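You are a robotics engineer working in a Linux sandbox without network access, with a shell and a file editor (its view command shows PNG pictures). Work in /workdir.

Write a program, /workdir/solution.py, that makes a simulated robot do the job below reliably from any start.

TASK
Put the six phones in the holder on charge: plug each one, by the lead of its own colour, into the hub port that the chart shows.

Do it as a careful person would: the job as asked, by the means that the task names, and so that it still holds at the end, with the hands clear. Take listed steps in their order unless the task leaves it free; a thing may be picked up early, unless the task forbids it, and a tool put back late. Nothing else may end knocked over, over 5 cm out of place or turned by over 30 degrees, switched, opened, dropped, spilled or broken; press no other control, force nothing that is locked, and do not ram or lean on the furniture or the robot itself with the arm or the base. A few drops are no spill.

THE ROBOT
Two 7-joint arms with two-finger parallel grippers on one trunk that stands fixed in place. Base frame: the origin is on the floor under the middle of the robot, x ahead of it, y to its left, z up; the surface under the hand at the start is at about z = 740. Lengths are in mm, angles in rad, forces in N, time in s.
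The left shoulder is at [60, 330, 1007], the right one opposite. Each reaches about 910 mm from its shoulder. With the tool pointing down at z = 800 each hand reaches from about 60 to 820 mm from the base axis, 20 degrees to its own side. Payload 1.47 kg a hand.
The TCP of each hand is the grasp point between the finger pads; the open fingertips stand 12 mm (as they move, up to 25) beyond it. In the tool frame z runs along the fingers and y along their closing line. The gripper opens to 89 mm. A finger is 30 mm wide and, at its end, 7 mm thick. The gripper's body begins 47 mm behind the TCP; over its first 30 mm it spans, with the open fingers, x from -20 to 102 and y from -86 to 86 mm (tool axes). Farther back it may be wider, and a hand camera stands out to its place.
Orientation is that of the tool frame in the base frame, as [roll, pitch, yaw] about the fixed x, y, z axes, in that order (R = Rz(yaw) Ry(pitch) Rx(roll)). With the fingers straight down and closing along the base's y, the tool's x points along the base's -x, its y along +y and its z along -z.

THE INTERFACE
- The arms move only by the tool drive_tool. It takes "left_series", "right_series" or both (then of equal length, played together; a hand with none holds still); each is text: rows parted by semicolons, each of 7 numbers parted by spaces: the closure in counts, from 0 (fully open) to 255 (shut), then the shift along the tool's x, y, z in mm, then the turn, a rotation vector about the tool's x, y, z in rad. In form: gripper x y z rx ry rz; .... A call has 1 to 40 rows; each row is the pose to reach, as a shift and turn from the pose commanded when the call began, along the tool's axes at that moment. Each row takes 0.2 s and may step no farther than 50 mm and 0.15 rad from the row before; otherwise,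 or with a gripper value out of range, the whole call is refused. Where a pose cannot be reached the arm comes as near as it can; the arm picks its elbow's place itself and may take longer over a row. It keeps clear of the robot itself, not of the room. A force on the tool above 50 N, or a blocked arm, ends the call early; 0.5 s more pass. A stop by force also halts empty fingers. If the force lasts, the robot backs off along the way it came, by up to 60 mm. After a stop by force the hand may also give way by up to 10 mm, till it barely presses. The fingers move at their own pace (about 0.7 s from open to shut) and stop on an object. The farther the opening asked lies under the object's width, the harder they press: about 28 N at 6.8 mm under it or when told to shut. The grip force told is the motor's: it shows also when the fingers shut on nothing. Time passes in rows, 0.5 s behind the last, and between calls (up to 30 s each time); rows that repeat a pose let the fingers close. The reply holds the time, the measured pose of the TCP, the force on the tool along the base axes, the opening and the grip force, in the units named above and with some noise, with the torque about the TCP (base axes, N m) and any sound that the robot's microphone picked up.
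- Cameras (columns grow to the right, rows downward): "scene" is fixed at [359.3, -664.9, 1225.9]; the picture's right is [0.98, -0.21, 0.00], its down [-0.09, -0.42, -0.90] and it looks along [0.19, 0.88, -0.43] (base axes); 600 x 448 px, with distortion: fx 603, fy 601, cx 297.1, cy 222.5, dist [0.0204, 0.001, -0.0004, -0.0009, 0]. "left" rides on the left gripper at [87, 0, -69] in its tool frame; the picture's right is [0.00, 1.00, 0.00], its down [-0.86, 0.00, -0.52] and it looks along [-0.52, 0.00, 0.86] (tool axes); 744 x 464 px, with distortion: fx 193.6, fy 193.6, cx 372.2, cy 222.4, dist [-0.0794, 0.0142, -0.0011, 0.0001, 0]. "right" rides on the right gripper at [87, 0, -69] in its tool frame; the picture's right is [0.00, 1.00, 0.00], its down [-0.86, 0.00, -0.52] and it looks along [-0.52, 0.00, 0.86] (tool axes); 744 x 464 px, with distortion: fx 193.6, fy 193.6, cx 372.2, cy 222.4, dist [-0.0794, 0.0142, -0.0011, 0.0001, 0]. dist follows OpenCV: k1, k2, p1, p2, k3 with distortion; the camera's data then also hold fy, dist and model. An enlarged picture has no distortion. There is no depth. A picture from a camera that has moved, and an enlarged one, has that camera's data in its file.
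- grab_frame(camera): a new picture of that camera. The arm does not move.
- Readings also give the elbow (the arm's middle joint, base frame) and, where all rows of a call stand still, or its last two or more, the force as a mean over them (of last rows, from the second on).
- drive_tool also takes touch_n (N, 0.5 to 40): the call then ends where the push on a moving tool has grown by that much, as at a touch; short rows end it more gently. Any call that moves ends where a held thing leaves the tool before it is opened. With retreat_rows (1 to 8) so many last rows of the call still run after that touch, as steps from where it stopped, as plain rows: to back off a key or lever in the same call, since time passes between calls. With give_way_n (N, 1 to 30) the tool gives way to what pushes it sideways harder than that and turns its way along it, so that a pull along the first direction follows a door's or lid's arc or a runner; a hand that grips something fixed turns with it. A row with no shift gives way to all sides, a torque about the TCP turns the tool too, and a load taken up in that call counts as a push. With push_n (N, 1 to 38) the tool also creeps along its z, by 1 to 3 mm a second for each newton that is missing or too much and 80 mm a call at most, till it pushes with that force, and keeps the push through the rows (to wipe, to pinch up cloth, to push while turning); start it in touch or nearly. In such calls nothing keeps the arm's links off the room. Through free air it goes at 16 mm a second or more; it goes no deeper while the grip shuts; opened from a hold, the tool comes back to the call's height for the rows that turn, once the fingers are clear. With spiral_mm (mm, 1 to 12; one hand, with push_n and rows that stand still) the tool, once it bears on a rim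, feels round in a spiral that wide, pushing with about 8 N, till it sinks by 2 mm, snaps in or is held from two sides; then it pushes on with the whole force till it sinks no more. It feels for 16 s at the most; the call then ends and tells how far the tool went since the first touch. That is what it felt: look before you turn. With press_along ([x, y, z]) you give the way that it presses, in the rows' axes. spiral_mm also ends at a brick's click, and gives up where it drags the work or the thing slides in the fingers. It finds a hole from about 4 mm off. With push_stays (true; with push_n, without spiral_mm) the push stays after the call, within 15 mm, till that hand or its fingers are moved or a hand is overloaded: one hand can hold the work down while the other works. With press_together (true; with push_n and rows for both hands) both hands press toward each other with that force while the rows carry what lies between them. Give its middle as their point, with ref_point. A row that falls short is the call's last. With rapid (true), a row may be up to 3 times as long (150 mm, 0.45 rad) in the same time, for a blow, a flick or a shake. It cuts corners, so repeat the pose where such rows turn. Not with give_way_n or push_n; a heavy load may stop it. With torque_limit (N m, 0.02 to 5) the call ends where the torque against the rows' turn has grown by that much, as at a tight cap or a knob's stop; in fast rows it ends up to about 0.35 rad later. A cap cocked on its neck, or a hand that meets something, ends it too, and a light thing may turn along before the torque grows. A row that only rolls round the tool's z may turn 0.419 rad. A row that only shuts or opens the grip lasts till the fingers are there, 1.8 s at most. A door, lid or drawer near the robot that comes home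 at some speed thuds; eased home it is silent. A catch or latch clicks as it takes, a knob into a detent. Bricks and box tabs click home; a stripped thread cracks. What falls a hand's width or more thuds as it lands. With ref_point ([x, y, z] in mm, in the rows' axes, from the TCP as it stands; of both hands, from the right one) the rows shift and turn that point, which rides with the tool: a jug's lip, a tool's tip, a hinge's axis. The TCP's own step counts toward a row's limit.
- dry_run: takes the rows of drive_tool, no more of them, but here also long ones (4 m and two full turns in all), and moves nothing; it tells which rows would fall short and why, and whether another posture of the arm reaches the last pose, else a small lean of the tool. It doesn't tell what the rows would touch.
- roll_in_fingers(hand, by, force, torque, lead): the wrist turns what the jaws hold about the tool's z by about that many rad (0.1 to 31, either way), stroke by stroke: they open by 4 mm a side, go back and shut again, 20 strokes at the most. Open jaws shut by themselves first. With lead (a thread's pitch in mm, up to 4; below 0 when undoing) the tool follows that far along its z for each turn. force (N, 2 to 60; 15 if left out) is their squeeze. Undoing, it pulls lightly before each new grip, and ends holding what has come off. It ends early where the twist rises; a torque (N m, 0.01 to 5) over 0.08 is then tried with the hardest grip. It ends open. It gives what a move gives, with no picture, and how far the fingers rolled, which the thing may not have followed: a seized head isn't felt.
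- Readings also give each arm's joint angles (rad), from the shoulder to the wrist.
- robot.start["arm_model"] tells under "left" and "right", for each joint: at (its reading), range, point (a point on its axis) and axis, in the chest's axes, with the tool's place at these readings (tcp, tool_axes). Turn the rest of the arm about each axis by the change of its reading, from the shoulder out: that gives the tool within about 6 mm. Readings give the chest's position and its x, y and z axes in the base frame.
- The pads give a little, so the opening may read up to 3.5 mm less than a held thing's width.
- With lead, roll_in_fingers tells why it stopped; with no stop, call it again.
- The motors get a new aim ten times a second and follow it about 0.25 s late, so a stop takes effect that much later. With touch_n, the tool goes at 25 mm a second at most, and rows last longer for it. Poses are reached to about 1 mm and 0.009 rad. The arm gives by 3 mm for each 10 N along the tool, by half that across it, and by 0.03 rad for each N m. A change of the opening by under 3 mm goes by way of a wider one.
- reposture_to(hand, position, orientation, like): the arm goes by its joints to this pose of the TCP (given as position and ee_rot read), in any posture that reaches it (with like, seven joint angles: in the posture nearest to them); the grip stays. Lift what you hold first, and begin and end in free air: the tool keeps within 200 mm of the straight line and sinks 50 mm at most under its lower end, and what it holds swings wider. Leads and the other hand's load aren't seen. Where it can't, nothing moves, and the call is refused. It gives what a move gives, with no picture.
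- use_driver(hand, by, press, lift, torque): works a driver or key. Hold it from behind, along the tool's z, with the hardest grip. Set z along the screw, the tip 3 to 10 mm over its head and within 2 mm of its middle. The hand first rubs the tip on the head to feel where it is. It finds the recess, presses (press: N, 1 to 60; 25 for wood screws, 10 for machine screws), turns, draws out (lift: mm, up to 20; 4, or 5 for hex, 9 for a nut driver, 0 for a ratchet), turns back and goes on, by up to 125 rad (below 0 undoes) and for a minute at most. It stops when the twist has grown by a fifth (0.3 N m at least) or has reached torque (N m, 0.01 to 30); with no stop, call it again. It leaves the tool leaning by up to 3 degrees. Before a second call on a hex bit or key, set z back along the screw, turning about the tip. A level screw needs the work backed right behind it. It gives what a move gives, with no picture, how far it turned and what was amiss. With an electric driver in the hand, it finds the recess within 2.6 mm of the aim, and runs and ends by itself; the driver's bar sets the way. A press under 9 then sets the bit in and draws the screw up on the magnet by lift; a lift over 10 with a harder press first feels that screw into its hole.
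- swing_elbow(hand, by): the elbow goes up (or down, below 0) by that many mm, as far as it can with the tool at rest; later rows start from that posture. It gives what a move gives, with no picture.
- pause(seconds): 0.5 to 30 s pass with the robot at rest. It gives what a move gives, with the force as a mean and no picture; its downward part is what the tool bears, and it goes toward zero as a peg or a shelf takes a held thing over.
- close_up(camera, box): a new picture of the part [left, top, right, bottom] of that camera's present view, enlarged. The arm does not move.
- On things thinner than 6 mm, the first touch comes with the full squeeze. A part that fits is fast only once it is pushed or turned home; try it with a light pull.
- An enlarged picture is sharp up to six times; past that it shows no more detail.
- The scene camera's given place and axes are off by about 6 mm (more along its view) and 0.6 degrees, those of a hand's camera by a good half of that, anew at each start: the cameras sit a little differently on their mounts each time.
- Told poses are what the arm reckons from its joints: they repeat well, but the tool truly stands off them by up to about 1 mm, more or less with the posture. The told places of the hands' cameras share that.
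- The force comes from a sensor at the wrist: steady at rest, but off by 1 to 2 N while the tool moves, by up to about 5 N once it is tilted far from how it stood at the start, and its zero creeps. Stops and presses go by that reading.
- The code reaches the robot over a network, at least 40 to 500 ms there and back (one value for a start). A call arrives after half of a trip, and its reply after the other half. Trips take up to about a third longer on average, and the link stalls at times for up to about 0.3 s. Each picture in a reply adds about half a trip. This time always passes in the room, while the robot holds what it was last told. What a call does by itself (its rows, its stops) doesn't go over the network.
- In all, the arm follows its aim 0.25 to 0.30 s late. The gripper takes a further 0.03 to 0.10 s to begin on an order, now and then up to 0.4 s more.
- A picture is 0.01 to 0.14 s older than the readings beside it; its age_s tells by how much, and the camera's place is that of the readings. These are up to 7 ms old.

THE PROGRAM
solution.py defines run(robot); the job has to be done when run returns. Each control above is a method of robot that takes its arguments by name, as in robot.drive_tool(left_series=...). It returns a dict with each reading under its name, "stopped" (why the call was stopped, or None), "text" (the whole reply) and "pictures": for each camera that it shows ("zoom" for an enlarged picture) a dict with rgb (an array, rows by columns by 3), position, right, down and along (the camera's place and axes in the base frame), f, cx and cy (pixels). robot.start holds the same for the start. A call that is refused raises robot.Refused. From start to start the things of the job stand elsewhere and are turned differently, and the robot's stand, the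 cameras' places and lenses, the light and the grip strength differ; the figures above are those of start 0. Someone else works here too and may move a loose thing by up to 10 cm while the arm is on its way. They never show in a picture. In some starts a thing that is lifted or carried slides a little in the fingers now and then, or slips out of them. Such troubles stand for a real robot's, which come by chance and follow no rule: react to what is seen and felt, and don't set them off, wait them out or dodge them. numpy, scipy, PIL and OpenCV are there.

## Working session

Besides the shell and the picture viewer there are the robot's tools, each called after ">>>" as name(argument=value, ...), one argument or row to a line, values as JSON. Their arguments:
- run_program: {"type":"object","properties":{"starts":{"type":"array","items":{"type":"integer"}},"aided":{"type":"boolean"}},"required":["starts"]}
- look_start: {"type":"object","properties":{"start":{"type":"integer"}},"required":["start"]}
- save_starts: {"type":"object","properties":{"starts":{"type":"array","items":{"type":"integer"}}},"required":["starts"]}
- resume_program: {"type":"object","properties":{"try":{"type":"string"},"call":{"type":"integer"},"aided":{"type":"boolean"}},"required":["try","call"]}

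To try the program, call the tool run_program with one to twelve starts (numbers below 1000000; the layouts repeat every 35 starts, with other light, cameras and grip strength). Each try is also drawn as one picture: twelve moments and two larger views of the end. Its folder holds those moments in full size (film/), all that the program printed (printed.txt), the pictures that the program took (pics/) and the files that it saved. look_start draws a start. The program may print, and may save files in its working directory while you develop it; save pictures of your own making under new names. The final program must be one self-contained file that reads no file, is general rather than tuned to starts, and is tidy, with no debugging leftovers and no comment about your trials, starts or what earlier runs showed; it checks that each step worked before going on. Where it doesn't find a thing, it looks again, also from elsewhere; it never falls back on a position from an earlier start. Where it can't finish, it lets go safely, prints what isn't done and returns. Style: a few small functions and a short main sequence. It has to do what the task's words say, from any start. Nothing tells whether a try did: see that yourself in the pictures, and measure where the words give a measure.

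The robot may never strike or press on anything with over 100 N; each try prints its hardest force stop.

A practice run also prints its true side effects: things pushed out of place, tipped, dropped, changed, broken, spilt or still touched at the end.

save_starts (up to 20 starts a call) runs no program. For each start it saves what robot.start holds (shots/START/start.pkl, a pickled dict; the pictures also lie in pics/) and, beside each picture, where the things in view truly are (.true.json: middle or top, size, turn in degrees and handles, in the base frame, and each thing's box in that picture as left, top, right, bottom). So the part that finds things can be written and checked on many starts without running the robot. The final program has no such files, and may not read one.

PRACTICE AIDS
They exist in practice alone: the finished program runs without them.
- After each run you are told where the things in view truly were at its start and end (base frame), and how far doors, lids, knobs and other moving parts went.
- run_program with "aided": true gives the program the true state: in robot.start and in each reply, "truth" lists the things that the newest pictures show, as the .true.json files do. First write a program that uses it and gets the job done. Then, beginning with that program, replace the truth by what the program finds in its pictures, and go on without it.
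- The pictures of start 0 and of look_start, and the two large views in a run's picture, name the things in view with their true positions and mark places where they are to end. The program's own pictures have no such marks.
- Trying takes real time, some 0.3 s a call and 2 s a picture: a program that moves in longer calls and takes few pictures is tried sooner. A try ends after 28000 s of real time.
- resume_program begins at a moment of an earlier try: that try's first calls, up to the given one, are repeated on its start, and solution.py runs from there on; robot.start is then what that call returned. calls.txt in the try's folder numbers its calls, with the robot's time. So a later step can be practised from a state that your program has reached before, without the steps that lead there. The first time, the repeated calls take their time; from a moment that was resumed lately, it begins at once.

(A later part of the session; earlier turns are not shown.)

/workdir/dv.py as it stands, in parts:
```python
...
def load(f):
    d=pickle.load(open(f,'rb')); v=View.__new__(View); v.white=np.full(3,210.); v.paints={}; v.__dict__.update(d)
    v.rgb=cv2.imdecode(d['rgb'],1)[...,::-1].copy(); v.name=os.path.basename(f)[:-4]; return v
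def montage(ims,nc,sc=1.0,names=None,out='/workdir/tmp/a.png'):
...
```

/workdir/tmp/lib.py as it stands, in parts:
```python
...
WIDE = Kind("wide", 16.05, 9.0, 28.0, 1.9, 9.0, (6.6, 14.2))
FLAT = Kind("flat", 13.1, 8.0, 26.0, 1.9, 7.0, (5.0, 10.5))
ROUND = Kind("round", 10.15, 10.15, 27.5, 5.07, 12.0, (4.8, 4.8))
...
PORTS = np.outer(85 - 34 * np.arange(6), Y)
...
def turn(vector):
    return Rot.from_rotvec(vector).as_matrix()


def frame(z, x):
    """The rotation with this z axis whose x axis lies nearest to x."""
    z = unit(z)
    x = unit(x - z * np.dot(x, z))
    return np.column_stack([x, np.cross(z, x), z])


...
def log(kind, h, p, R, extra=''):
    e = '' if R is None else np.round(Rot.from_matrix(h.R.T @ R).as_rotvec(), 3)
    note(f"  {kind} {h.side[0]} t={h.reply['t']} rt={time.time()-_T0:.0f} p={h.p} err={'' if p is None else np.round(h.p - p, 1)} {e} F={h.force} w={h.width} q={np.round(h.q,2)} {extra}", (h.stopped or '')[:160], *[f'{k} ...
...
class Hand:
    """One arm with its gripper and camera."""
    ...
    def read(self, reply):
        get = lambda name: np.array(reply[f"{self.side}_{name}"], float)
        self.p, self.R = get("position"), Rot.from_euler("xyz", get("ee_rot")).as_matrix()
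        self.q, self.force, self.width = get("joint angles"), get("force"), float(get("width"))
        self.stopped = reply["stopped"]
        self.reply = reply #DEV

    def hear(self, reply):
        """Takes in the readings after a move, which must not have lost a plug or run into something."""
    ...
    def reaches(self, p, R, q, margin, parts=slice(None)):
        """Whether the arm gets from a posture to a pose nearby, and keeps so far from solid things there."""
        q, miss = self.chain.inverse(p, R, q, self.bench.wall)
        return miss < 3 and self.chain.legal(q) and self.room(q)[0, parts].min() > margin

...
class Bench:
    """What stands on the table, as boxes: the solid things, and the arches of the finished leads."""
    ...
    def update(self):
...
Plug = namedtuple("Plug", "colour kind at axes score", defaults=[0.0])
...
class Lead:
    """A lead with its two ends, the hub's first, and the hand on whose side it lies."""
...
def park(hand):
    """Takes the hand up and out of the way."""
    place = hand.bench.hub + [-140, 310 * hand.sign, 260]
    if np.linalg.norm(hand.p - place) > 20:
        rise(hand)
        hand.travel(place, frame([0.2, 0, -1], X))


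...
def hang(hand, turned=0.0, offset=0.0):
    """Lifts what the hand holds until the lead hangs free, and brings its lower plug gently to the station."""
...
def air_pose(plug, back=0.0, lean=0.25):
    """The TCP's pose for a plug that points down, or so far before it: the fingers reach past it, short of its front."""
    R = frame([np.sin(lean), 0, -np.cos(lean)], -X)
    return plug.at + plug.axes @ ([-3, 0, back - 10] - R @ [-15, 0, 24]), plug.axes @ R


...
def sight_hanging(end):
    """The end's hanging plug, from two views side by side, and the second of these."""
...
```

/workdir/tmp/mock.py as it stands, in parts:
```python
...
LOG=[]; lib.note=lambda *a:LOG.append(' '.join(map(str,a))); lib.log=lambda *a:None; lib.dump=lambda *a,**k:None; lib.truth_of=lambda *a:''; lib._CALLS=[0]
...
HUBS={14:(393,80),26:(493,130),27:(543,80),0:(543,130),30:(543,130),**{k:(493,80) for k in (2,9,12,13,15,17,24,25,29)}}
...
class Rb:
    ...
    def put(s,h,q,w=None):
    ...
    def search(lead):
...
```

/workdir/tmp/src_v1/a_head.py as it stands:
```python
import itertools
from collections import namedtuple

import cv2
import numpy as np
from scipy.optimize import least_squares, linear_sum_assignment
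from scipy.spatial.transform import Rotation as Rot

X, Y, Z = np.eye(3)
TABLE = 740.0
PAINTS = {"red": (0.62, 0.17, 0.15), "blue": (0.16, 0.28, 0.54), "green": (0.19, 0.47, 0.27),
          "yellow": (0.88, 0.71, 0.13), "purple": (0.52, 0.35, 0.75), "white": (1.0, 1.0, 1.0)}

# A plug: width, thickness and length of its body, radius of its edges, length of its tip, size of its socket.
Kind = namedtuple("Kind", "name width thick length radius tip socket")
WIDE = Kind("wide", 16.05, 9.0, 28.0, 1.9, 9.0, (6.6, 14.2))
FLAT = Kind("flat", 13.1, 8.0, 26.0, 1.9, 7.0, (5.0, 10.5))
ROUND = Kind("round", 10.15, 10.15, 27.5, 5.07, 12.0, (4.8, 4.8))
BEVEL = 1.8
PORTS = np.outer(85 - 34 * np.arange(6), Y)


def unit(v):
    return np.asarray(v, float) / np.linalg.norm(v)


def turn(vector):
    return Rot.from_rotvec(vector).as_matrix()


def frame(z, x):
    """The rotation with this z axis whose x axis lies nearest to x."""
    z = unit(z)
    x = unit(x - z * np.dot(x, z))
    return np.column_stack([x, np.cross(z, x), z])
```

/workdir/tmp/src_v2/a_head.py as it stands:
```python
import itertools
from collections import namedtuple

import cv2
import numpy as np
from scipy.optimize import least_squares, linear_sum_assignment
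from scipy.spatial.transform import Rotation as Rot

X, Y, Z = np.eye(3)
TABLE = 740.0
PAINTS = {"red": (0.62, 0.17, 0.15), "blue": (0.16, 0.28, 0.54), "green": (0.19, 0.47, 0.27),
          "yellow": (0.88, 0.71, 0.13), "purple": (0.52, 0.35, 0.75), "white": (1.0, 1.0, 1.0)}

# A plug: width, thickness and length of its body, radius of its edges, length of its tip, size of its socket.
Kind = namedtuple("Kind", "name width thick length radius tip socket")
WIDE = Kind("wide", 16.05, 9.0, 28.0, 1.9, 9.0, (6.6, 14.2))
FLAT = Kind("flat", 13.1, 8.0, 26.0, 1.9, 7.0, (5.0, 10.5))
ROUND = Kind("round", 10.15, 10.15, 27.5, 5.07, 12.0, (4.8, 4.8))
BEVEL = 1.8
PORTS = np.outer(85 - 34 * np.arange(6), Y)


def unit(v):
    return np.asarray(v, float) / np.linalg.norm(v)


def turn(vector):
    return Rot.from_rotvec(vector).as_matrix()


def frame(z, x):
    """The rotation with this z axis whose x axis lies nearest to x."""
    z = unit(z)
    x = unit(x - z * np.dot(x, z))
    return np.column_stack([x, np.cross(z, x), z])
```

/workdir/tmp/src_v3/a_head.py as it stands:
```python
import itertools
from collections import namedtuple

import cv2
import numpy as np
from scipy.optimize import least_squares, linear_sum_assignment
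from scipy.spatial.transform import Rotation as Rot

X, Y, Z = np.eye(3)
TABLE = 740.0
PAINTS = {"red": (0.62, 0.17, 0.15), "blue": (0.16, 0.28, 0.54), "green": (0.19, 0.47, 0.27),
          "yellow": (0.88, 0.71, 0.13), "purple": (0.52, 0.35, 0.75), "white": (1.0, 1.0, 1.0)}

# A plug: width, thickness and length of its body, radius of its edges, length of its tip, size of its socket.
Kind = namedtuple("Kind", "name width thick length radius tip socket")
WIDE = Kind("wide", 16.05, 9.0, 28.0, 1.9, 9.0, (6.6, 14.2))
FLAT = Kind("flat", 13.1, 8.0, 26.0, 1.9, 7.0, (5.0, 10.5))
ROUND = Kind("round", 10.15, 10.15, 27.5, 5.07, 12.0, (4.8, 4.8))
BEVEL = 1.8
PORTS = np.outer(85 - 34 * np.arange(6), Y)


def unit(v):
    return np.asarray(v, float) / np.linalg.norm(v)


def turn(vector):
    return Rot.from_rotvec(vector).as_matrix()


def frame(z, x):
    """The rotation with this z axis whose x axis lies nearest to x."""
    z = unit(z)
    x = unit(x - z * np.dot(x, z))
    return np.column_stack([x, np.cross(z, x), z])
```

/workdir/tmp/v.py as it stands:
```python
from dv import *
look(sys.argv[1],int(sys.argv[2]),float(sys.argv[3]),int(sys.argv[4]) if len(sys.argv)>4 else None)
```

View /workdir/tmp/a.png

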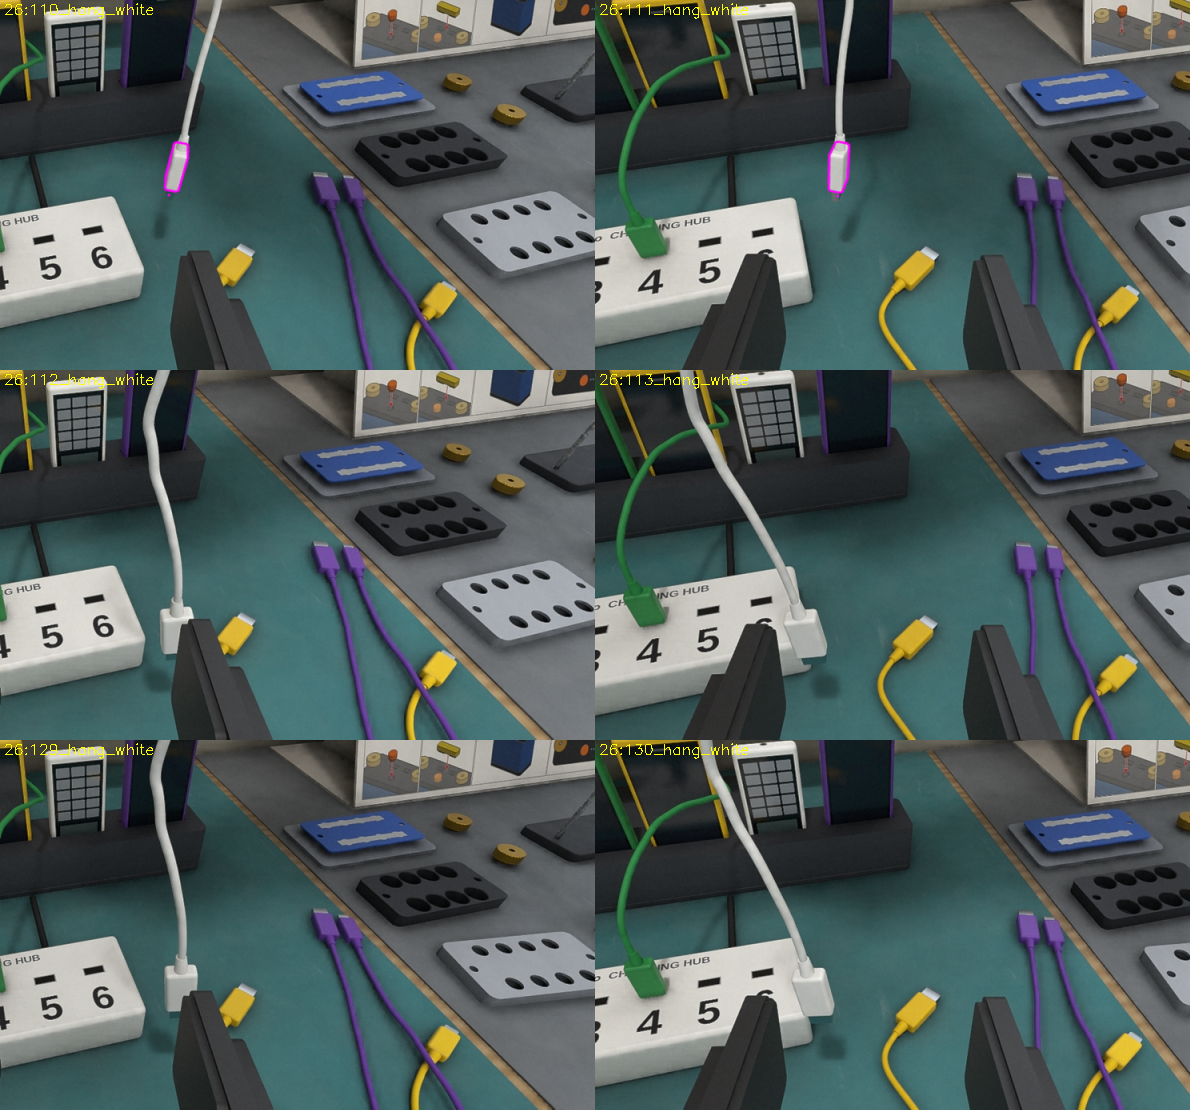

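```bash
cd /workdir; export PYTHONPATH=$PYTHONPATH:/workdir:/workdir/tmp; cat tmp/mock.py; cat > tmp/q1.py <<'EOF'
import re,glob
for s in (3,12,14,0,26):
    L=open(f'/workdir/runs/020_start{s}/log.txt').read().split('===== ')
    for p in L[1:]:
        h=p.split('\n')[0].split()
        ls=p.split('\n')
        for i,l in enumerate(ls):
            if h[1]=='hand_over' and l.startswith(('width',)) or l.startswith('SEAT') and 'hub' in l:
                m=next(x for x in ls[i::-1] if x.startswith('  move'))
                print(s,h[0],h[1],m.split()[1],re.sub(' +',' ',re.search(r'p=\[.*?\]',m)[0]),re.sub(' +',' ',re.search(r'q=\[.*?\]',m)[0]), 'REF',p.count('REFUSED'))
EOF
python3 tmp/q1.py
```

```text
"""kinematic dry run of the whole job with perfect sight: python3 tmp/mock.py [starts] [swap]"""
from dv import *
import json, time, re
LOG=[]; lib.note=lambda *a:LOG.append(' '.join(map(str,a))); lib.log=lambda *a:None; lib.dump=lambda *a,**k:None; lib.truth_of=lambda *a:''; lib._CALLS=[0]
ONLY=[a for a in sys.argv if a in PAINTS]
HUBS={14:(393,80),26:(493,130),27:(543,80),0:(543,130),30:(543,130),**{k:(493,80) for k in (2,9,12,13,15,17,24,25,29)}}
LAY,CO=lay_out,close_on; MODE=next((a for a in sys.argv if a in ('lay','far')),'')
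class Rb:
    class Refused(Exception): pass
    def __init__(s,st): s.start=pickle.load(open(f'/workdir/shots/{st}/start.pkl','rb')); s.r=dict(s.start); s.calls=0; s.gap=1e9; s.taut=0; s.worst=''
    def put(s,h,q,w=None):
        for qq in np.linspace(h.q,q,8):
            a,ra=h.chain.balls(qq,20); b,rb=h.other.chain.balls(h.other.q,20); g=(np.linalg.norm(a[:,None]-b,axis=-1)-ra[:,None]-rb).min()
            if g<s.gap: s.gap=g; G=np.linalg.norm(a[:,None]-b,axis=-1)-ra[:,None]-rb; i,j=np.unravel_index(G.argmin(),G.shape); s.worst=[l.split()[2] for l in LOG if l.startswith('==')][-1:]+[h.side[0],int(i),int(j),s.lead and s.lead.port.done,a[i].round().tolist(),b[j].round().tolist()]
            p,R=h.chain.forward(qq)[:2]
            if s.lead:
                rears=[]
                for e in s.lead.ends:
                    if e.done: rears.append(e.at+50*Z)
                    elif e.hand.held:
                        pp,RR=(p,R) if e.hand is h else (e.hand.p,e.hand.R); rears.append(pp+RR@(e.hand.held.at-50*e.hand.held.axes[:,0]))
                if len(rears)==2 and not s.fresh: s.taut=max(s.taut,np.linalg.norm(rears[0]-rears[1]))
        if np.abs(q-h.q).max()>0.02: s.fresh=False
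        s.r[h.side+'_position']=p; s.r[h.side+'_ee_rot']=Rot.from_matrix(R).as_euler('xyz'); s.r[h.side+'_joint angles']=q
        if w is not None: s.r[h.side+'_width']=w
        s.calls+=1; s.r['stopped']=None; s.r['heard']=''; return s.r
    def reposture_to(s,hand,position,like,orientation): return s.put(s.h[hand],np.array(like))
    def pause(s,seconds): return s.r
    def grab_frame(s,camera): return {'pictures':{'scene':s.start['pictures']['scene']}}
    def drive_tool(s,**k):
        side='left' if 'left_series' in k else 'right'; h=s.h[side]; v=np.array(k[side+'_series'].split(';')[-1].split(),float)
        p,R=h.p+h.R@v[1:4],h.R@turn(v[4:]); q=h.q
        for _ in range(2): q,miss=h.chain.inverse(p,R,q,h.bench.wall)
        if miss>3 or not h.chain.legal(q): LOG.append(f'SHORT {side} {miss:.0f}')
        w=88.7*(1-v[0]/255)
        if v[0]==255:
            w=s.kind.width
            if h.width>w+2: s.fresh=True
        r=s.put(h,q,w)
        if 'push_n' in k: r['heard']='snap'
        return r
def job(st,swap=False):
    LOG.clear(); rb=Rb(st); b=Bench(); b.hub=np.array([*HUBS.get(st,(543,30)),775.]); L,Rr=[Hand(rb,s,b) for s in ('left','right')]; L.other,Rr.other=Rr,L; rb.h={'left':L,'right':Rr}; rb.lead=None
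    for h in (L,Rr): h.hear(rb.put(h,h.q)); h.look=lambda *a:None
    b.leads=[Lead(L if y>0 else Rr,c,b.hub+PORTS[n-1],b.hub+[161,y,z],k) for c,k,y,z,n in (('yellow',FLAT,-37,100,3),('green',FLAT,37,100,4),('white',ROUND,-111,84,6),('blue',ROUND,111,84,1),('purple',FLAT,-185,100,5),('red',FLAT,185,100,2))]
    b.update(); T={t['name']:t for f in glob.glob(f'/workdir/shots/{st}/pics/*.true.json') for t in (lambda t:t if isinstance(t,list) else t['things'])(json.load(open(f)))}
    laid={}
    def search(lead):
        if lead.port.done: return []
        if lead.colour in laid:
            sg=laid[lead.colour]; a=turn(Z*(-sg*np.pi/2+np.random.uniform(-.3,.3))); pl=Plug(lead.colour,lead.phone.kind,b.hub+[-95,-70*sg,-31],a,0.8)
            spot=b.hub+[-70,20*lead.hand.sign,-30]; lead.hand.aim(spot+300*Z,spot-40*X); return [pl]
        out=[]
        for nm,kind,dy in (('small',lead.phone.kind,-30),('wide',WIDE,0)):
            t=T.get(f'{lead.colour} {nm} plug') or dict(centre=T['purple charging lead']['centre']+np.array([120,dy,2]),yaw=-90)
            a=turn(Z*np.radians(t['yaw']+90)); out.append(Plug(lead.colour,kind,np.array(t['centre'])+13*a[:,0],a,0.8))
        spot=b.hub+[40,160*lead.hand.sign,-30]; lead.hand.aim(spot+300*Z,spot-40*X); return out[MODE=='lay':]
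    lib.search=search; lib.close_look=lambda lead,p:p; lib.find_socket=lambda v,at,*a:(at,1); lib.feel_held=lambda *a:None; lib.still_view=lambda *a:None
    def sight_held(h):
        if MODE=='far' and h.held.kind is not WIDE and h.held.colour not in laid: h.firm=False
        need(h.firm,'turned')
    lib.sight_held=sight_held
    for h in (L,Rr): h.look=lambda *a:None
    lib.hanging_plug=lambda v,c,spot,way:Plug(c,WIDE,spot,frame(-way,-Z),0.8); lib.fit_plug=lambda v,p,*a:p
    def lay(h): laid[h.held.colour]=h.sign; LAY(h)
    lib.lay_out=lay
    def co(h,p): rb.kind=p.kind; CO(h,p)
    lib.close_on=co
    for h in (L,Rr): park(h)
    out=[]
    for lead in b.leads:
        if ONLY and lead.colour not in ONLY:
            for e in lead.ends: e.done=True
            b.update(); continue
        rb.lead=lead; rb.gap=1e9; rb.taut=0; n=len(LOG); connect(lead)
        fl=[l[:44] for l in LOG[n:] if re.match('SETB|SHORT|OUTW|NOTRAVEL.* [1-9]$|grip .*way=-1'+'|grip wide'*(MODE!='lay'),l) and not (MODE=='far' and re.search('turned|out of sight',l))]
        if fl or not lead.done or rb.gap<58 or rb.taut>340: out.append(f"{lead.colour}{'' if lead.done else ' FAILED'} gap {rb.gap:.0f} {rb.worst if rb.gap<58 else ''} taut {rb.taut:.0f} {sorted(set(fl))}")
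    for h in (L,Rr):
        lib.sits=lambda *a:True
        if attempt(inspect,h): out.append('inspect failed')
    if 'log' in sys.argv: print('\n'.join(l[:500] for l in LOG))
    print(f'{st} {b.hub[:2]} calls {rb.calls}',*out,sep='\n    ' if out else ' ',flush=True)
if __name__=='__main__':
    import warnings; warnings.simplefilter('ignore')
    for st in [int(a) for a in sys.argv[1:] if a.isdigit()]: job(st,'swap' in sys.argv)
3 yellow hand_over l p=[ 491.5 -100.8 850.7] q=[-0.23 0.94 1.19 2.28 -2.64 1.22 2.74] REF 2
3 yellow plug_in l p=[533.5 47.7 798.2] q=[ 0.13 0.65 0.66 2.37 -2.42 1.42 2.7 ] REF 0
3 green hand_over r p=[510.8 183.4 815.8] q=[ 0.63 0.8 0.38 1.97 -2.72 1.23 2.73] REF 0
3 green plug_in r p=[534.1 13.6 798.3] q=[ 0.95 0.62 -0.04 2.16 -2.11 1.13 2.83] REF 0
12 yellow hand_over l p=[452.8 -48.4 830.2] q=[ 0.04 0.67 0.93 2.47 -2.57 1.45 2.75] REF 0
12 yellow plug_in l p=[483.6 96.8 796.1] q=[ 0.08 0.56 0.71 2.59 -2.4 1.49 2.8 ] REF 0
12 green hand_over r p=[435.1 209.1 846.7] q=[ 0.51 0.93 0.68 2.07 -2.82 1.65 2.84] REF 2
12 green plug_in r p=[486.2 62.9 796.4] q=[ 0.46 0.77 0.65 2.15 -2.18 1.51 2.62] REF 0
14 yellow hand_over l p=[364.8 -85.3 832.9] q=[ 1.38 0.62 0.03 2.04 -1.44 1.44 2.14] REF 0
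14 yellow plug_in l p=[384.1 97.7 796.6] q=[ 1.04 0.35 0.1 2.73 -1.98 1.34 3.07] REF 0
14 green hand_over r p=[363.4 174. 833.9] q=[ 0.12 1.14 1.13 2.34 -2.82 1.71 2.88] REF 0
14 green plug_in r p=[384.9 63.3 797.2] q=[ 0.7 0.7 0.64 2.26 -1.94 1.62 2.75] REF 0
14 white hand_over l p=[346.8 -58.9 829.7] q=[ 0.47 0.74 0.86 2.53 -2.3 1.89 2.73] REF 0
14 white plug_in l p=[382.9 -5.2 798. ] q=[ 0.58 0.61 0.68 2.45 -1.97 1.61 2.82] REF 0
14 blue hand_over r p=[360.2 242.9 816.7] q=[ 1.26 0.68 0.07 1.96 -2.14 1.08 2.73] REF 1
14 blue plug_in r p=[386.7 165.2 797.3] q=[ 1.45 0.76 -0.12 1.89 -1.6 1.2 2.64] REF 0
0 yellow hand_over l p=[513.5 -27.7 827.7] q=[ 1.39 0.59 -0.44 2.19 -1.99 0.97 2.52] REF 0
0 yellow plug_in l p=[534.8 146.8 797. ] q=[-0.32 0.65 0.83 2.58 -2.69 1.45 2.68] REF 0
0 green hand_over r p=[514.8 287.5 817.7] q=[ 1.03 0.96 0.07 1.46 -2.19 0.9 2.5 ] REF 0
0 green plug_in r p=[536.9 113.2 796.8] q=[ 1.08 0.78 -0.07 1.84 -1.92 1.07 2.67] REF 0
0 white hand_over l p=[524.8 7.9 831.4] q=[ 0.5 0.54 0.38 2.34 -2.36 1.37 2.79] REF 3
0 white plug_in l p=[534.5 45.1 798.7] q=[ 0.13 0.66 0.67 2.36 -2.41 1.41 2.69] REF 0
0 blue hand_over r p=[491.1 269. 853.7] q=[ 1.76 1.44 -0.86 1.5 1.18 -0.57 0.19] REF 0
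0 blue plug_in r p=[538.5 215.7 801.2] q=[ 1.78 1.36 -1.1 1.55 -0.32 0.32 1.78] REF 0
26 green hand_over r p=[477.6 278. 819.9] q=[ 1.12 0.84 -0.03 1.66 -2.4 0.84 2.72] REF 1
26 green plug_in r p=[482.9 113.1 798.1] q=[ 1.18 0.73 -0.06 1.95 -1.84 1.15 2.7 ] REF 0
26 white hand_over l p=[417.5 17.8 831.7] q=[ 2.34 0.88 -1.26 2.52 -2.32 0.46 -2.62] REF 21
26 blue hand_over r p=[453.8 287.2 816. ] q=[ 1.16 0.84 -0.02 1.66 -2.28 0.86 2.68] REF 1
26 blue plug_in r p=[482.8 215.6 796.3] q=[ 1.32 0.96 -0.17 1.53 -1.61 1.08 2.48] REF 0
26 yellow hand_over l p=[434.6 17.5 836.7] q=[ 2.28 0.88 -1.28 2.51 -2.68 0.48 -2. ] REF 5
26 yellow plug_in l p=[482.6 147. 797.2] q=[ 2.08 1.16 -1.11 2.53 -2.25 0.55 -2.49] REF 0
26 white hand_over l p=[450.9 17.1 830.6] q=[ 2.22 0.95 -1.23 2.47 -2.64 0.53 -2.32] REF 16
26 white plug_in l p=[483.7 45.3 798.3] q=[ 2.18 1.4 -1.25 2.27 -2.07 0.16 -2.59] REF 0
```

```bash
cd /workdir; export PYTHONPATH=$PYTHONPATH:/workdir:/workdir/tmp; cat dv.py | head -40; cat > tmp/st.py <<'EOF'
from mock import *
import warnings; warnings.simplefilter('ignore')
def setup(st):
    rb=Rb(st); b=Bench(); b.hub=np.array([*HUBS.get(st,(543,30)),775.]); L,Rr=[Hand(rb,s,b) for s in ('left','right')]; L.other,Rr.other=Rr,L; rb.h={'left':L,'right':Rr}; rb.lead=None
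    for h in (L,Rr): h.hear(rb.put(h,h.q)); h.look=lambda *a:None
    b.leads=[Lead(L if y>0 else Rr,c,b.hub+PORTS[n-1],b.hub+[161,y,z],k) for c,k,y,z,n in (('yellow',FLAT,-37,100,3),('green',FLAT,37,100,4),('white',ROUND,-111,84,6),('blue',ROUND,111,84,1),('purple',FLAT,-185,100,5),('red',FLAT,185,100,2))]
    b.update()
    for h in (L,Rr): park(h)
    return rb,b,L,Rr
if __name__=='__main__':
  dx,ymin,dy,w0=map(float,sys.argv[1:5])
  def station(hand):
    hub=hand.bench.hub; spot=np.array([hub[0]+dx,hand.sign*max(hand.sign*hub[1]+dy,ymin),hub[2]+55])
    return spot, turn(Z * hand.sign * max(w0, hand.sign * spot[1] / 620))[:, 0]
  lib.station=station; lib.still_view=lambda *a:None; lib.hanging_plug=lambda v,c,spot,way:Plug(c,WIDE,spot,frame(-way,-Z),0.8)
  for st in (14,2,26,27,0,1):
    for k in (0,1):
        rb,b,L,Rr=setup(st); lead=b.leads[k]; h,t=lead.phone.hand,lead.port.hand
        if st==14 and k==0: print(h.chain.range.T)
        h.held=Plug(lead.colour,FLAT,np.array([-10,0,15.]),frame(Z,-X)); rb.kind=FLAT; h.closure=255
        try: hang(h); plug,_=sight_hanging(lead.port)
        except Setback as e: print(st,k,e); continue
        spot,way=station(h); out=''
        for ask in (-0.5,-0.25,0,0.25,0.5):
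            for roll in (-0.6,0,0.6):
                n=0
                for pitch in (-0.35,0,0.35):
                    pl=plug._replace(axes=plug.axes@turn([ask,0,0])@turn([0,pitch,roll]))
                    n+=any(t.reaches(*air_pose(pl,0,l),t.q,5) and t.reaches(*air_pose(pl,40,l),t.q,3) for l in (0.25,0.4,0.12))
                out+=str(n)
            out+=' '
        print(st,b.hub[:2],t.side[0],out,np.round(t.q,1),'NT'*any('NOTRAVEL' in l for l in LOG)); LOG.clear()
EOF
python3 tmp/st.py -50 0 150 0.25 > tmp/o1.txt & python3 tmp/st.py -50 130 170 0.25 > tmp/o2.txt; wait; cat tmp/o1.txt; echo; cat tmp/o2.txt
```

```text
import pickle, glob, sys, os, numpy as np, cv2, importlib.util
sys.path.insert(0,'/workdir')
src=''.join(open(f).read() for f in ['/workdir/src/a_head.py','/workdir/src/dev.py']+sorted(glob.glob('/workdir/src/[b-y]_*.py')))
open('/workdir/tmp/lib.py','w').write(src)
sys.path.insert(0,'/workdir/tmp')
from lib import *
import lib
np.set_printoptions(precision=2,suppress=True,linewidth=170)
def load(f):
    d=pickle.load(open(f,'rb')); v=View.__new__(View); v.white=np.full(3,210.); v.paints={}; v.__dict__.update(d)
    v.rgb=cv2.imdecode(d['rgb'],1)[...,::-1].copy(); v.name=os.path.basename(f)[:-4]; return v
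def montage(ims,nc,sc=1.0,names=None,out='/workdir/tmp/a.png'):
    H=max(i.shape[0] for i in ims); W=max(i.shape[1] for i in ims); t=[]
    for k,i in enumerate(ims):
        if i.ndim==2: i=np.dstack([i]*3)
        c=np.zeros((H,W,3),np.uint8); c[:i.shape[0],:i.shape[1]]=i
        c=cv2.resize(c,None,fx=sc,fy=sc,interpolation=cv2.INTER_AREA if sc<1 else cv2.INTER_CUBIC)
        if names: cv2.putText(c,str(names[k]),(3,14),0,0.5,(255,255,0),1)
        t.append(c)
    while len(t)%nc: t.append(np.zeros_like(t[0]))
    cv2.imwrite(out,np.vstack([np.hstack(t[j:j+nc]) for j in range(0,len(t),nc)])[...,::-1])
def show(files,nc,sc):
    vs=[load(f) for f in files]; montage([v.rgb for v in vs],nc,sc,[v.name for v in vs])
def calib(v,d,side):
    m,h,W=pickle.load(open('/workdir/tmp/cal.pkl','rb'))[d,side]; v.white=W; v.place(m); v.hub=h; return v
def draw(v,plug,im=None,col=(255,0,255)):
    im=v.rgb.copy() if im is None else im
    pts,_=outline(v,plug)
    for u in v.project(plug.at+np.vstack([pts,[[plug.kind.tip,0,0]]])@plug.axes.T): cv2.circle(im,tuple(np.round(u*16).astype(int)),16,col,-1,cv2.LINE_AA,4)
    return im
KINDS={k.name:k for k in (WIDE,FLAT,ROUND)}
def P(t): return Plug(t[0],KINDS[t[1]],*t[2:])
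def drawn(f):
    v=load(f); im=v.rgb.copy()
    for t in getattr(v,'plugs',[]): draw(v,P(t),im)
    if hasattr(v,'socket'): cv2.drawMarker(im,tuple(np.round(v.project(v.socket)).astype(int)),(255,0,255),0,12)
    return im
def look(pat,nc,sc,crop=None):
    fs=sorted(f for p in pat.split() for f in glob.glob('/workdir/runs/'+p+'.pkl'))
    montage([drawn(f)[:,crop:744-crop] if crop else drawn(f) for f in fs],nc,sc,[f.split('/')[-2].split('start')[1]+':'+os.path.basename(f)[:-4] for f in fs])
[[-3.05 -2.02 -3.05  0.75 -3.05 -1.66 -3.05]
 [ 3.05  2.06  3.05  3.08  3.05  3.11  3.05]]
14 [393.  80.] l 233 332 333 330 330  [ 1.7  0.   0.   2.6 -1.6  1.3  2.7] 
14 [393.  80.] r 133 233 332 300 100  [ 1.6  0.3 -0.   2.2 -1.7  1.2  2.5] 
2 [493.  80.] l 333 333 332 330 320  [ 2.   0.  -0.7  2.6 -1.9  1.1  2.7] 
2 [493.  80.] r 223 233 333 331 210  [ 1.4  0.3  0.   2.2 -1.9  1.1  2.6] 
26 [493. 130.] l 232 232 233 332 222  [ 2.8  1.4 -1.5  2.5 -2.8 -0.1 -2. ] NT
26 [493. 130.] r 223 233 333 320 110  [ 1.3  0.4  0.   2.1 -2.   1.   2.5] 
27 [543.  80.] l 333 333 332 330 310  [ 2.1  0.1 -0.9  2.6 -2.   1.   2.7] 
27 [543.  80.] r 223 233 333 333 332  [ 1.2  0.4  0.   2.2 -2.   1.   2.6] 
0 [543. 130.] l 333 333 332 331 310  [ 1.6 -0.1 -0.5  2.7 -2.1  1.1  2.7] 
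0 [543. 130.] r 223 233 233 333 320  [ 1.2  0.4  0.   2.  -2.1  0.9  2.5] 
1 [543.  30.] l 333 333 332 330 320  [ 1.2  0.2  0.   2.4 -2.   1.1  2.6] 
1 [543.  30.] r 223 233 333 333 333  [ 1.3  0.3  0.   2.3 -1.9  1.   2.6] 

[[-3.05 -2.02 -3.05  0.75 -3.05 -1.66 -3.05]
 [ 3.05  2.06  3.05  3.08  3.05  3.11  3.05]]
14 [393.  80.] l 013 233 333 332 331  [ 1.7  0.2 -0.   2.4 -1.6  1.3  2.6] 
14 [393.  80.] r 133 233 331 300 100  [ 1.6  0.3 -0.   2.2 -1.7  1.2  2.5] 
2 [493.  80.] l 133 333 333 332 321  [ 1.4  0.2  0.   2.4 -1.8  1.1  2.6] 
2 [493.  80.] r 223 233 333 331 210  [ 1.4  0.4  0.   2.2 -1.9  1.   2.6] 
26 [493. 130.] l 133 333 333 332 321  [ 1.4  0.2  0.   2.4 -1.8  1.1  2.6] 
26 [493. 130.] r 223 233 333 320 110  [ 1.3  0.4  0.   2.  -2.   1.   2.5] 
27 [543.  80.] l 333 333 332 331 321  [ 1.2  0.2  0.   2.4 -1.9  1.1  2.6] 
27 [543.  80.] r 223 133 233 333 321  [ 1.2  0.4  0.   2.1 -2.   1.   2.6] 
0 [543. 130.] l 333 333 322 222 232  [-0.6 -1.4  1.8  2.5  0.5 -0.2  1.2] 
0 [543. 130.] r 222 222 223 233 220  [ 2.2  1.2 -1.   1.9  1.2 -0.4  0.2] 
1 [543.  30.] l 333 333 333 331 320  [ 1.3  0.2  0.   2.4 -1.9  1.1  2.6] 
1 [543.  30.] r 223 233 333 333 333  [ 1.3  0.3  0.   2.2 -2.   1.   2.6] 
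```

```bash
cd /workdir; export PYTHONPATH=$PYTHONPATH:/workdir:/workdir/tmp; for s in 0 14 3 12 1 9 7 26; do echo -n "## $s: "; grep -hE '^(close|touch)' runs/020_start$s/log.txt | awk '/^close/{c=$2" "$3} /^touch/{printf "%s %s | ", c, $2}'; echo; ls runs/020_start$s | grep close | cut -c1-12 | tr '\n' ' '; echo; done
```

```text
## 0: yellow flat 1.8 | green flat 0.9 | white round 4.8 | white wide 1.4 | white round 1.2 | white round 2.2 | blue round 4.0 | blue wide 1.0 | blue round 1.0 | blue round 1.9 | 
002_close_ye 014_close_gr 026_close_wh 029_close_wh 033_close_wh 051_close_wh 066_close_bl 069_close_bl 072_close_bl 090_close_bl 
## 14: yellow flat 1.2 | green flat -0.1 | white round 3.0 | white wide 1.4 | white round 0.7 | blue round -0.1 | 
002_close_ye 014_close_gr 028_close_wh 031_close_wh 034_close_wh 048_close_bl 
## 3: yellow wide 1.0 | yellow flat 4.3 | yellow flat 4.5 | yellow cable 1.5 | yellow flat 2.2 | green wide 0.4 | green flat 1.4 | 
002_close_ye 005_close_ye 008_close_ye 011_close_ye 014_close_ye 031_close_gr 034_close_gr 
## 12: yellow wide 0.5 | yellow flat -1.8 | green wide -1.1 | green flat 2.9 | green flat 2.4 | 
002_close_ye 005_close_ye 019_close_gr 022_close_gr 025_close_gr 
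## 1: yellow cable 0.7 | yellow flat 0.1 | green cable 1.5 | green flat 2.3 | 
002_close_ye 006_close_ye 018_close_gr 021_close_gr 
## 9: yellow flat 2.6 | yellow flat 0.2 | green flat 14.0 | green wide 0.1 | green flat 0.6 | yellow flat 0.4 | 
002_close_ye 019_close_ye 033_close_gr 036_close_gr 039_close_gr 071_close_ye 
## 7: yellow wide 1.2 | yellow flat 1.3 | yellow flat -3.7 | yellow flat 1.4 | green flat 0.6 | white round 1.8 | white round 1.5 | yellow flat 1.4 | yellow flat 1.2 | yellow flat 0.6 | yellow flat -0.3 | 
002_close_ye 005_close_ye 021_close_ye 025_close_ye 029_close_ye 031_close_gr 080_close_wh 105_close_wh 120_close_ye 138_close_ye 156_close_ye 174_close_ye 
## 26: yellow flat 0.5 | yellow flat 0.1 | yellow flat 0.1 | yellow flat -0.7 | green flat 0.7 | white round 0.1 | white wide 7.3 | white cable 1.1 | white round 1.4 | white round 0.2 | blue round 0.8 | yellow wide 0.0 | yellow flat -0.3 | white round 0.4 | white round 0.7 | 
002_close_ye 020_close_ye 038_close_ye 056_close_ye 065_close_gr 077_close_wh 098_close_wh 105_close_wh 109_close_wh 126_close_wh 140_close_bl 156_close_ye 159_close_ye 181_close_wh 198_close_wh 
```

```bash
cd /workdir; export PYTHONPATH=$PYTHONPATH:/workdir:/workdir/tmp; python3 tmp/v.py "020_start0/026_close* 020_start0/066_close* 020_start14/028_close* 020_start3/005_close* 020_start3/008_close* 020_start12/022_close* 020_start9/033_close* 020_start26/098_close* 020_start9/002_close*" 3 0.75 100
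```

```text
(no output)
```

View /workdir/tmp/a.png

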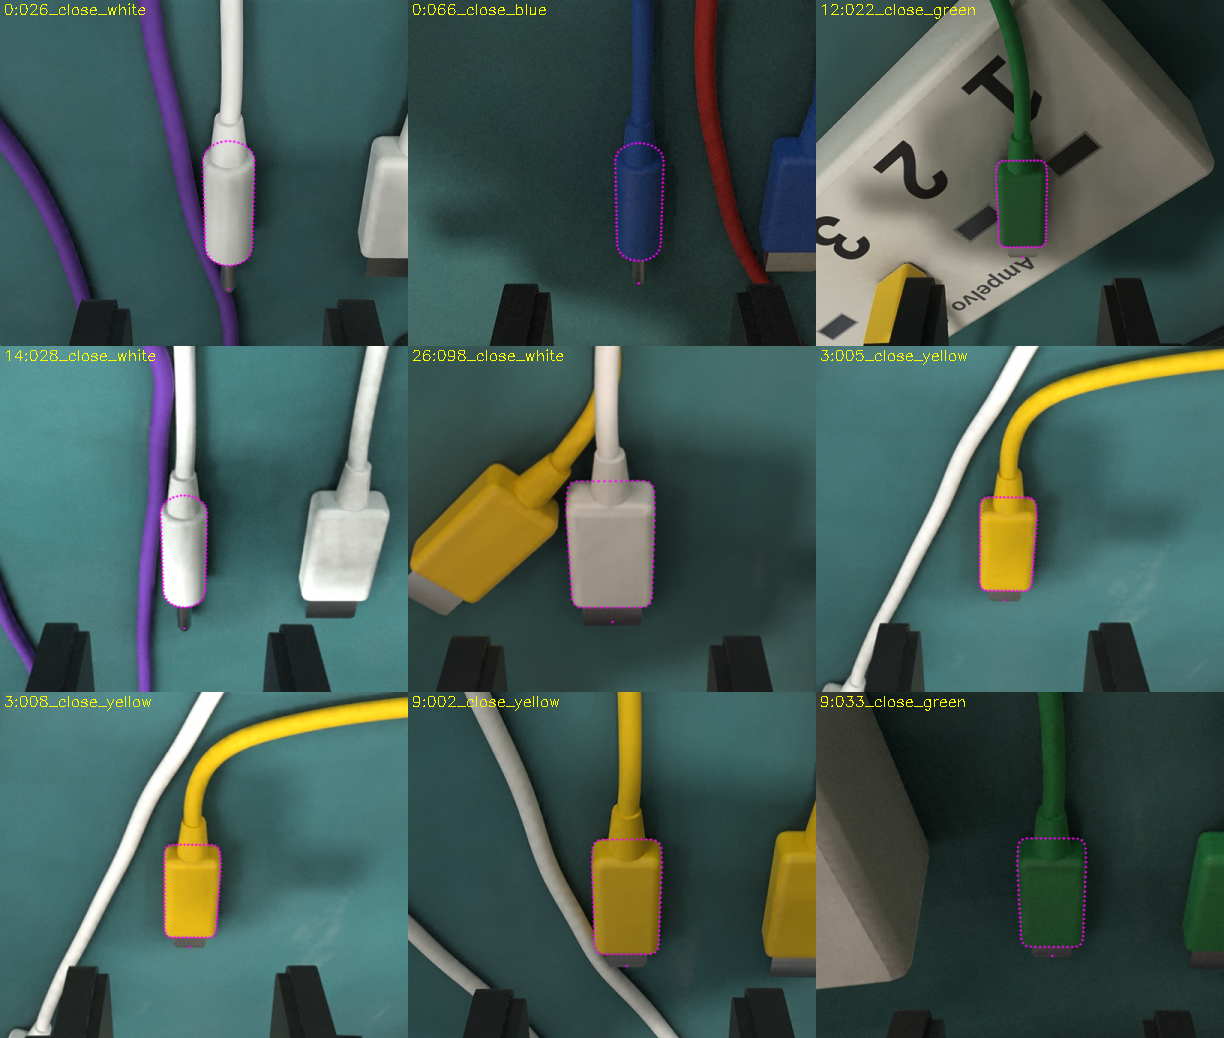

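```bash
cd /workdir; export PYTHONPATH=$PYTHONPATH:/workdir:/workdir/tmp; python3 sm.py 020 7 9 -v | grep -v 'hand_over' | cut -c1-200 | uniq | head -70; ls runs/020_start7 runs/020_start9 | grep scene | cut -c1-3 | tr '\n' ' '
```

```text
## 7: snaps 5 refusals 7 END cpu 229 real 3525 ('yellow', 'hub') ('yellow', 'phone') ('green', 'hub') ('green', 'phone') ('blue', 'hub') ('blue', 'phone') ('purple', 'hub') ('purple', 'phone') ('red',
    yellow fetch@37 srch1 wide [650.3 29.2 743.7] yaw=18 dip=1 roll=-0 s=0.88 t=1.2 w=16.0
    yellow let_go@49 | NOTRAVELx2
    yellow fetch@57 srch1 flat [ 501.1 -163.3 743.7] yaw=-26 dip=1 roll=0 s=0.78 t=1.3 w=13.2
    yellow plug_in@99 held 0.83 moved [-0.2 -0.2 -0.1] sock [ 0. -1.4 0. ] 0.95 poke -0.7 rim 0.1 hub 9.3 snap
    yellow plug_in@114 | NOTRAVEL; OUTWARD; its plug has turned in the fingers
    yellow let_go@122 
    yellow fetch@128 srch2 | it lies out of sight or out of reach
    yellow fetch@134 srch2 flat [ 438.8 -270.6 742.4] yaw=-140 dip=-0 roll=5 s=0.31 | it does not lie where it seemed to
    yellow unplug@144 w=16.0 | pop
    yellow let_go@154 
    yellow fetch@167 srch1 flat [426.9 0.4 748.6] yaw=-48 dip=1 roll=-0 s=0.47 t=-3.7 w=14.0
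    yellow let_go@179 | NOTRAVEL
    yellow fetch@187 srch2 flat [ 421.6 -278. 743.7] yaw=-136 dip=0 roll=0 s=0.84 t=1.4 w=13.2 | NOTRAVEL
    all inspect@207 
    green fetch@213 srch1 flat [635.5 120. 744.6] yaw=11 dip=1 roll=0 s=0.82 t=0.6 w=13.2
    green plug_in@257 held 0.84 moved [-0.1 1. -0.1] sock [0. 0. 0.] 0.95 poke 1.9 rim 0.4 hub 9.1 snap
    green plug_in@272 | NOTRAVEL; OUTWARD; its plug has turned in the fingers
    green let_go@279 
    green fetch@287 srch2 | it lies out of sight or out of reach
    green fetch@293 srch2 | it lies out of sight or out of reach
    green unplug@299 w=15.5 | pop
    green let_go@309 | NOTRAVEL
    green fetch@319 srch5 | it lies out of sight or out of reach
    green fetch@334 srch5 | it lies out of sight or out of reach
    green fetch@347 srch5 | it lies out of sight or out of reach
    green fetch@360 srch5 | it lies out of sight or out of reach
    green fetch@373 srch5 | it lies out of sight or out of reach
    all inspect@386 
    white fetch@391 srch1 round [ 551.5 -196.9 744.4] yaw=3 dip=-1 roll=-0 s=0.79 t=1.8 w=10.0
    white plug_in@438 held 0.21 moved [-8.6 -0.5 -2.9] sock [-0.2 -1.6 0. ] 0.99 poke -0.0 rim 0.0 hub 9.0 snap
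    white plug_in@453 | its plug has turned in the fingers
    white let_go@463 
    white fetch@469 srch5 | it lies out of sight or out of reach
    white fetch@481 srch5 | it lies out of sight or out of reach
    white unplug@493 w=16.0 | pop
    white let_go@503 
    white fetch@516 srch1 round [443.9 0.7 744.9] yaw=-31 dip=-1 roll=-0 s=0.74 t=1.5 w=10.0
    white plug_in@544 held 0.55 moved [-0.9 -0.2 -0.5] sock [0.2 0.4 0. ] 0.96 poke 1.8 rim 0.4 hub 9.0 snap
    white plug_in@559 held 0.61 moved [0.4 0.8 0.2] sock [ 0.6 -0.6 0. ] 1.0 poke -2.2 rim 2.0 phone 16.6 snap
    all inspect@582 
    yellow fetch@591 srch2 flat [ 427.8 -280.3 743.6] yaw=-130 dip=1 roll=0 s=0.78 t=1.4 w=12.8
    yellow let_go@674 | NOTRAVEL
    yellow fetch@685 srch2 flat [ 428.9 -279.1 743.8] yaw=-134 dip=1 roll=2 s=0.80 t=1.2 w=13.2
    yellow let_go@770 | NOTRAVEL
    yellow fetch@783 srch2 flat [ 430.2 -278.3 744.6] yaw=-132 dip=1 roll=5 s=0.81 t=0.6 w=13.2
    yellow let_go@870 | NOTRAVEL
    yellow fetch@882 srch2 flat [ 431. -279.8 745.4] yaw=-127 dip=2 roll=6 s=0.70 t=-0.3 w=13.5
    green fetch@942 srch1 | NOTRAVELx14; it lies out of sight or out of reach
    green fetch@949 srch1 | NOTRAVELx14; it lies out of sight or out of reach
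    green fetch@953 srch1 | NOTRAVELx14; it lies out of sight or out of reach
    green fetch@957 srch1 | NOTRAVELx14; it lies out of sight or out of reach
    green fetch@961 srch1 | NOTRAVELx14; it lies out of sight or out of reach
    green fetch@965 srch1 | NOTRAVELx14; it lies out of sight or out of reach
    green fetch@969 srch1 | NOTRAVELx14; it lies out of sight or out of reach
    green fetch@973 srch1 | NOTRAVELx14; it lies out of sight or out of reach
    green fetch@977 srch1 | NOTRAVELx14; it lies out of sight or out of reach
    green fetch@981 srch1 | NOTRAVELx14; it lies out of sight or out of reach
    green fetch@985 srch1 | NOTRAVELx14; it lies out of sight or out of reach
    green fetch@989 srch1 | NOTRAVELx14; it lies out of sight or out of reach
    green fetch@993 srch1 | NOTRAVELx14; it lies out of sight or out of reach
    green fetch@997 srch1 | NOTRAVELx14; it lies out of sight or out of reach
    all inspect@1001 
## 9: snaps 6 refusals 4 END cpu 138 real 1936 ('green', 'hub') ('green', 'phone') ('white', 'hub') ('white', 'phone') ('blue', 'hub') ('blue', 'phone') ('purple', 'hub') ('purple', 'phone') ('red', '
    yellow fetch@33 srch1 flat [460.5 -94.1 744.2] yaw=-3 dip=0 roll=-0 s=0.82 t=2.6 w=13.3
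    yellow plug_in@61 held 0.86 moved [-0. 1.2 0. ] sock [0.8 0. 0. ] 0.96 poke 0.6 rim 1.0 hub 9.2 snap
    yellow plug_in@76 | its plug has turned in the fingers
    yellow let_go@84 
    yellow fetch@91 srch2 | it lies out of sight or out of reach
    yellow fetch@97 srch2 | it lies out of sight or out of reach
003 014 015 018 022 023 026 040 041 044 047 048 054 060 066 072 078 089 090 096 102 103 115 127 134 135 145 152 153 163 170 171 181 183 185 187 189 191 193 195 197 199 201 203 205 207 209 009 010 013 016 017 029 034 037 046 047 050 053 054 056 058 064 068 069 081 085 087 089 091 093 095 097 099 101 103 105 107 109 111 
```

```bash
cd /workdir; export PYTHONPATH=$PYTHONPATH:/workdir:/workdir/tmp; python3 - <<'EOF'
from dv import *
fs=[f'/workdir/runs/020_start7/{n}_scene.pkl' for n in '003 015 023 026 041 048 090 103'.split()]+[f'/workdir/runs/020_start9/{n}_scene.pkl' for n in '010 017 037 054'.split()]
montage([load(f).rgb[120:440,110:560] for f in fs],3,0.95,[f[-20:-10] for f in fs])
EOF
grep -A3 -E '^===== .* fetch' runs/020_start7/log.txt | head -0; grep -E '^search' runs/020_start7/log.txt | sed 's/  */ /g' | cut -c1-230 | sed -n '3,5p;12,19p;42,47p'
```

```text
search -70 20 ['yellow flat [ 437.8 -164.8 746.8] yaw=-106 dip=0 roll=-85 s=0.54']
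search -70 220 ['yellow flat [ 437.8 -164.8 746.8] yaw=-106 dip=0 roll=-85 s=0.54', 'yellow flat [ 439.6 -268.3 746.9] yaw=-142 dip=1 roll=-81 s=0.62', 'yellow flat [ 482.5 -232.8 746.9] yaw=43 dip=0 roll=89 s=0.54']
search -70 20 ['yellow flat [ 436.3 -169.5 746.9] yaw=-102 dip=0 roll=-83 s=0.52']
search -70 220 ['green flat [429.2 328.6 747.1] yaw=176 dip=-0 roll=-90 s=0.74']
search -70 20 []
search -70 220 ['green flat [429.3 328.6 747.1] yaw=176 dip=-0 roll=-89 s=0.74', 'green flat [475.9 326.9 746.7] yaw=96 dip=-1 roll=85 s=0.53']
search -70 20 ['green flat [ 503.5 -146.3 747. ] yaw=74 dip=-1 roll=85 s=0.50']
search -70 220 ['green flat [ 503.5 -146.3 747. ] yaw=74 dip=-1 roll=85 s=0.50']
search 70 30 ['green flat [ 503.5 -146.3 747. ] yaw=74 dip=-1 roll=85 s=0.50']
search 70 290 ['green flat [ 503.5 -146.3 747. ] yaw=74 dip=-1 roll=85 s=0.50']
search 40 160 ['green flat [ 503.5 -146.3 747. ] yaw=74 dip=-1 roll=85 s=0.50']
search -70 220 []
search 70 30 []
search 70 290 []
search 40 160 []
search -70 20 []
search -70 220 []
```

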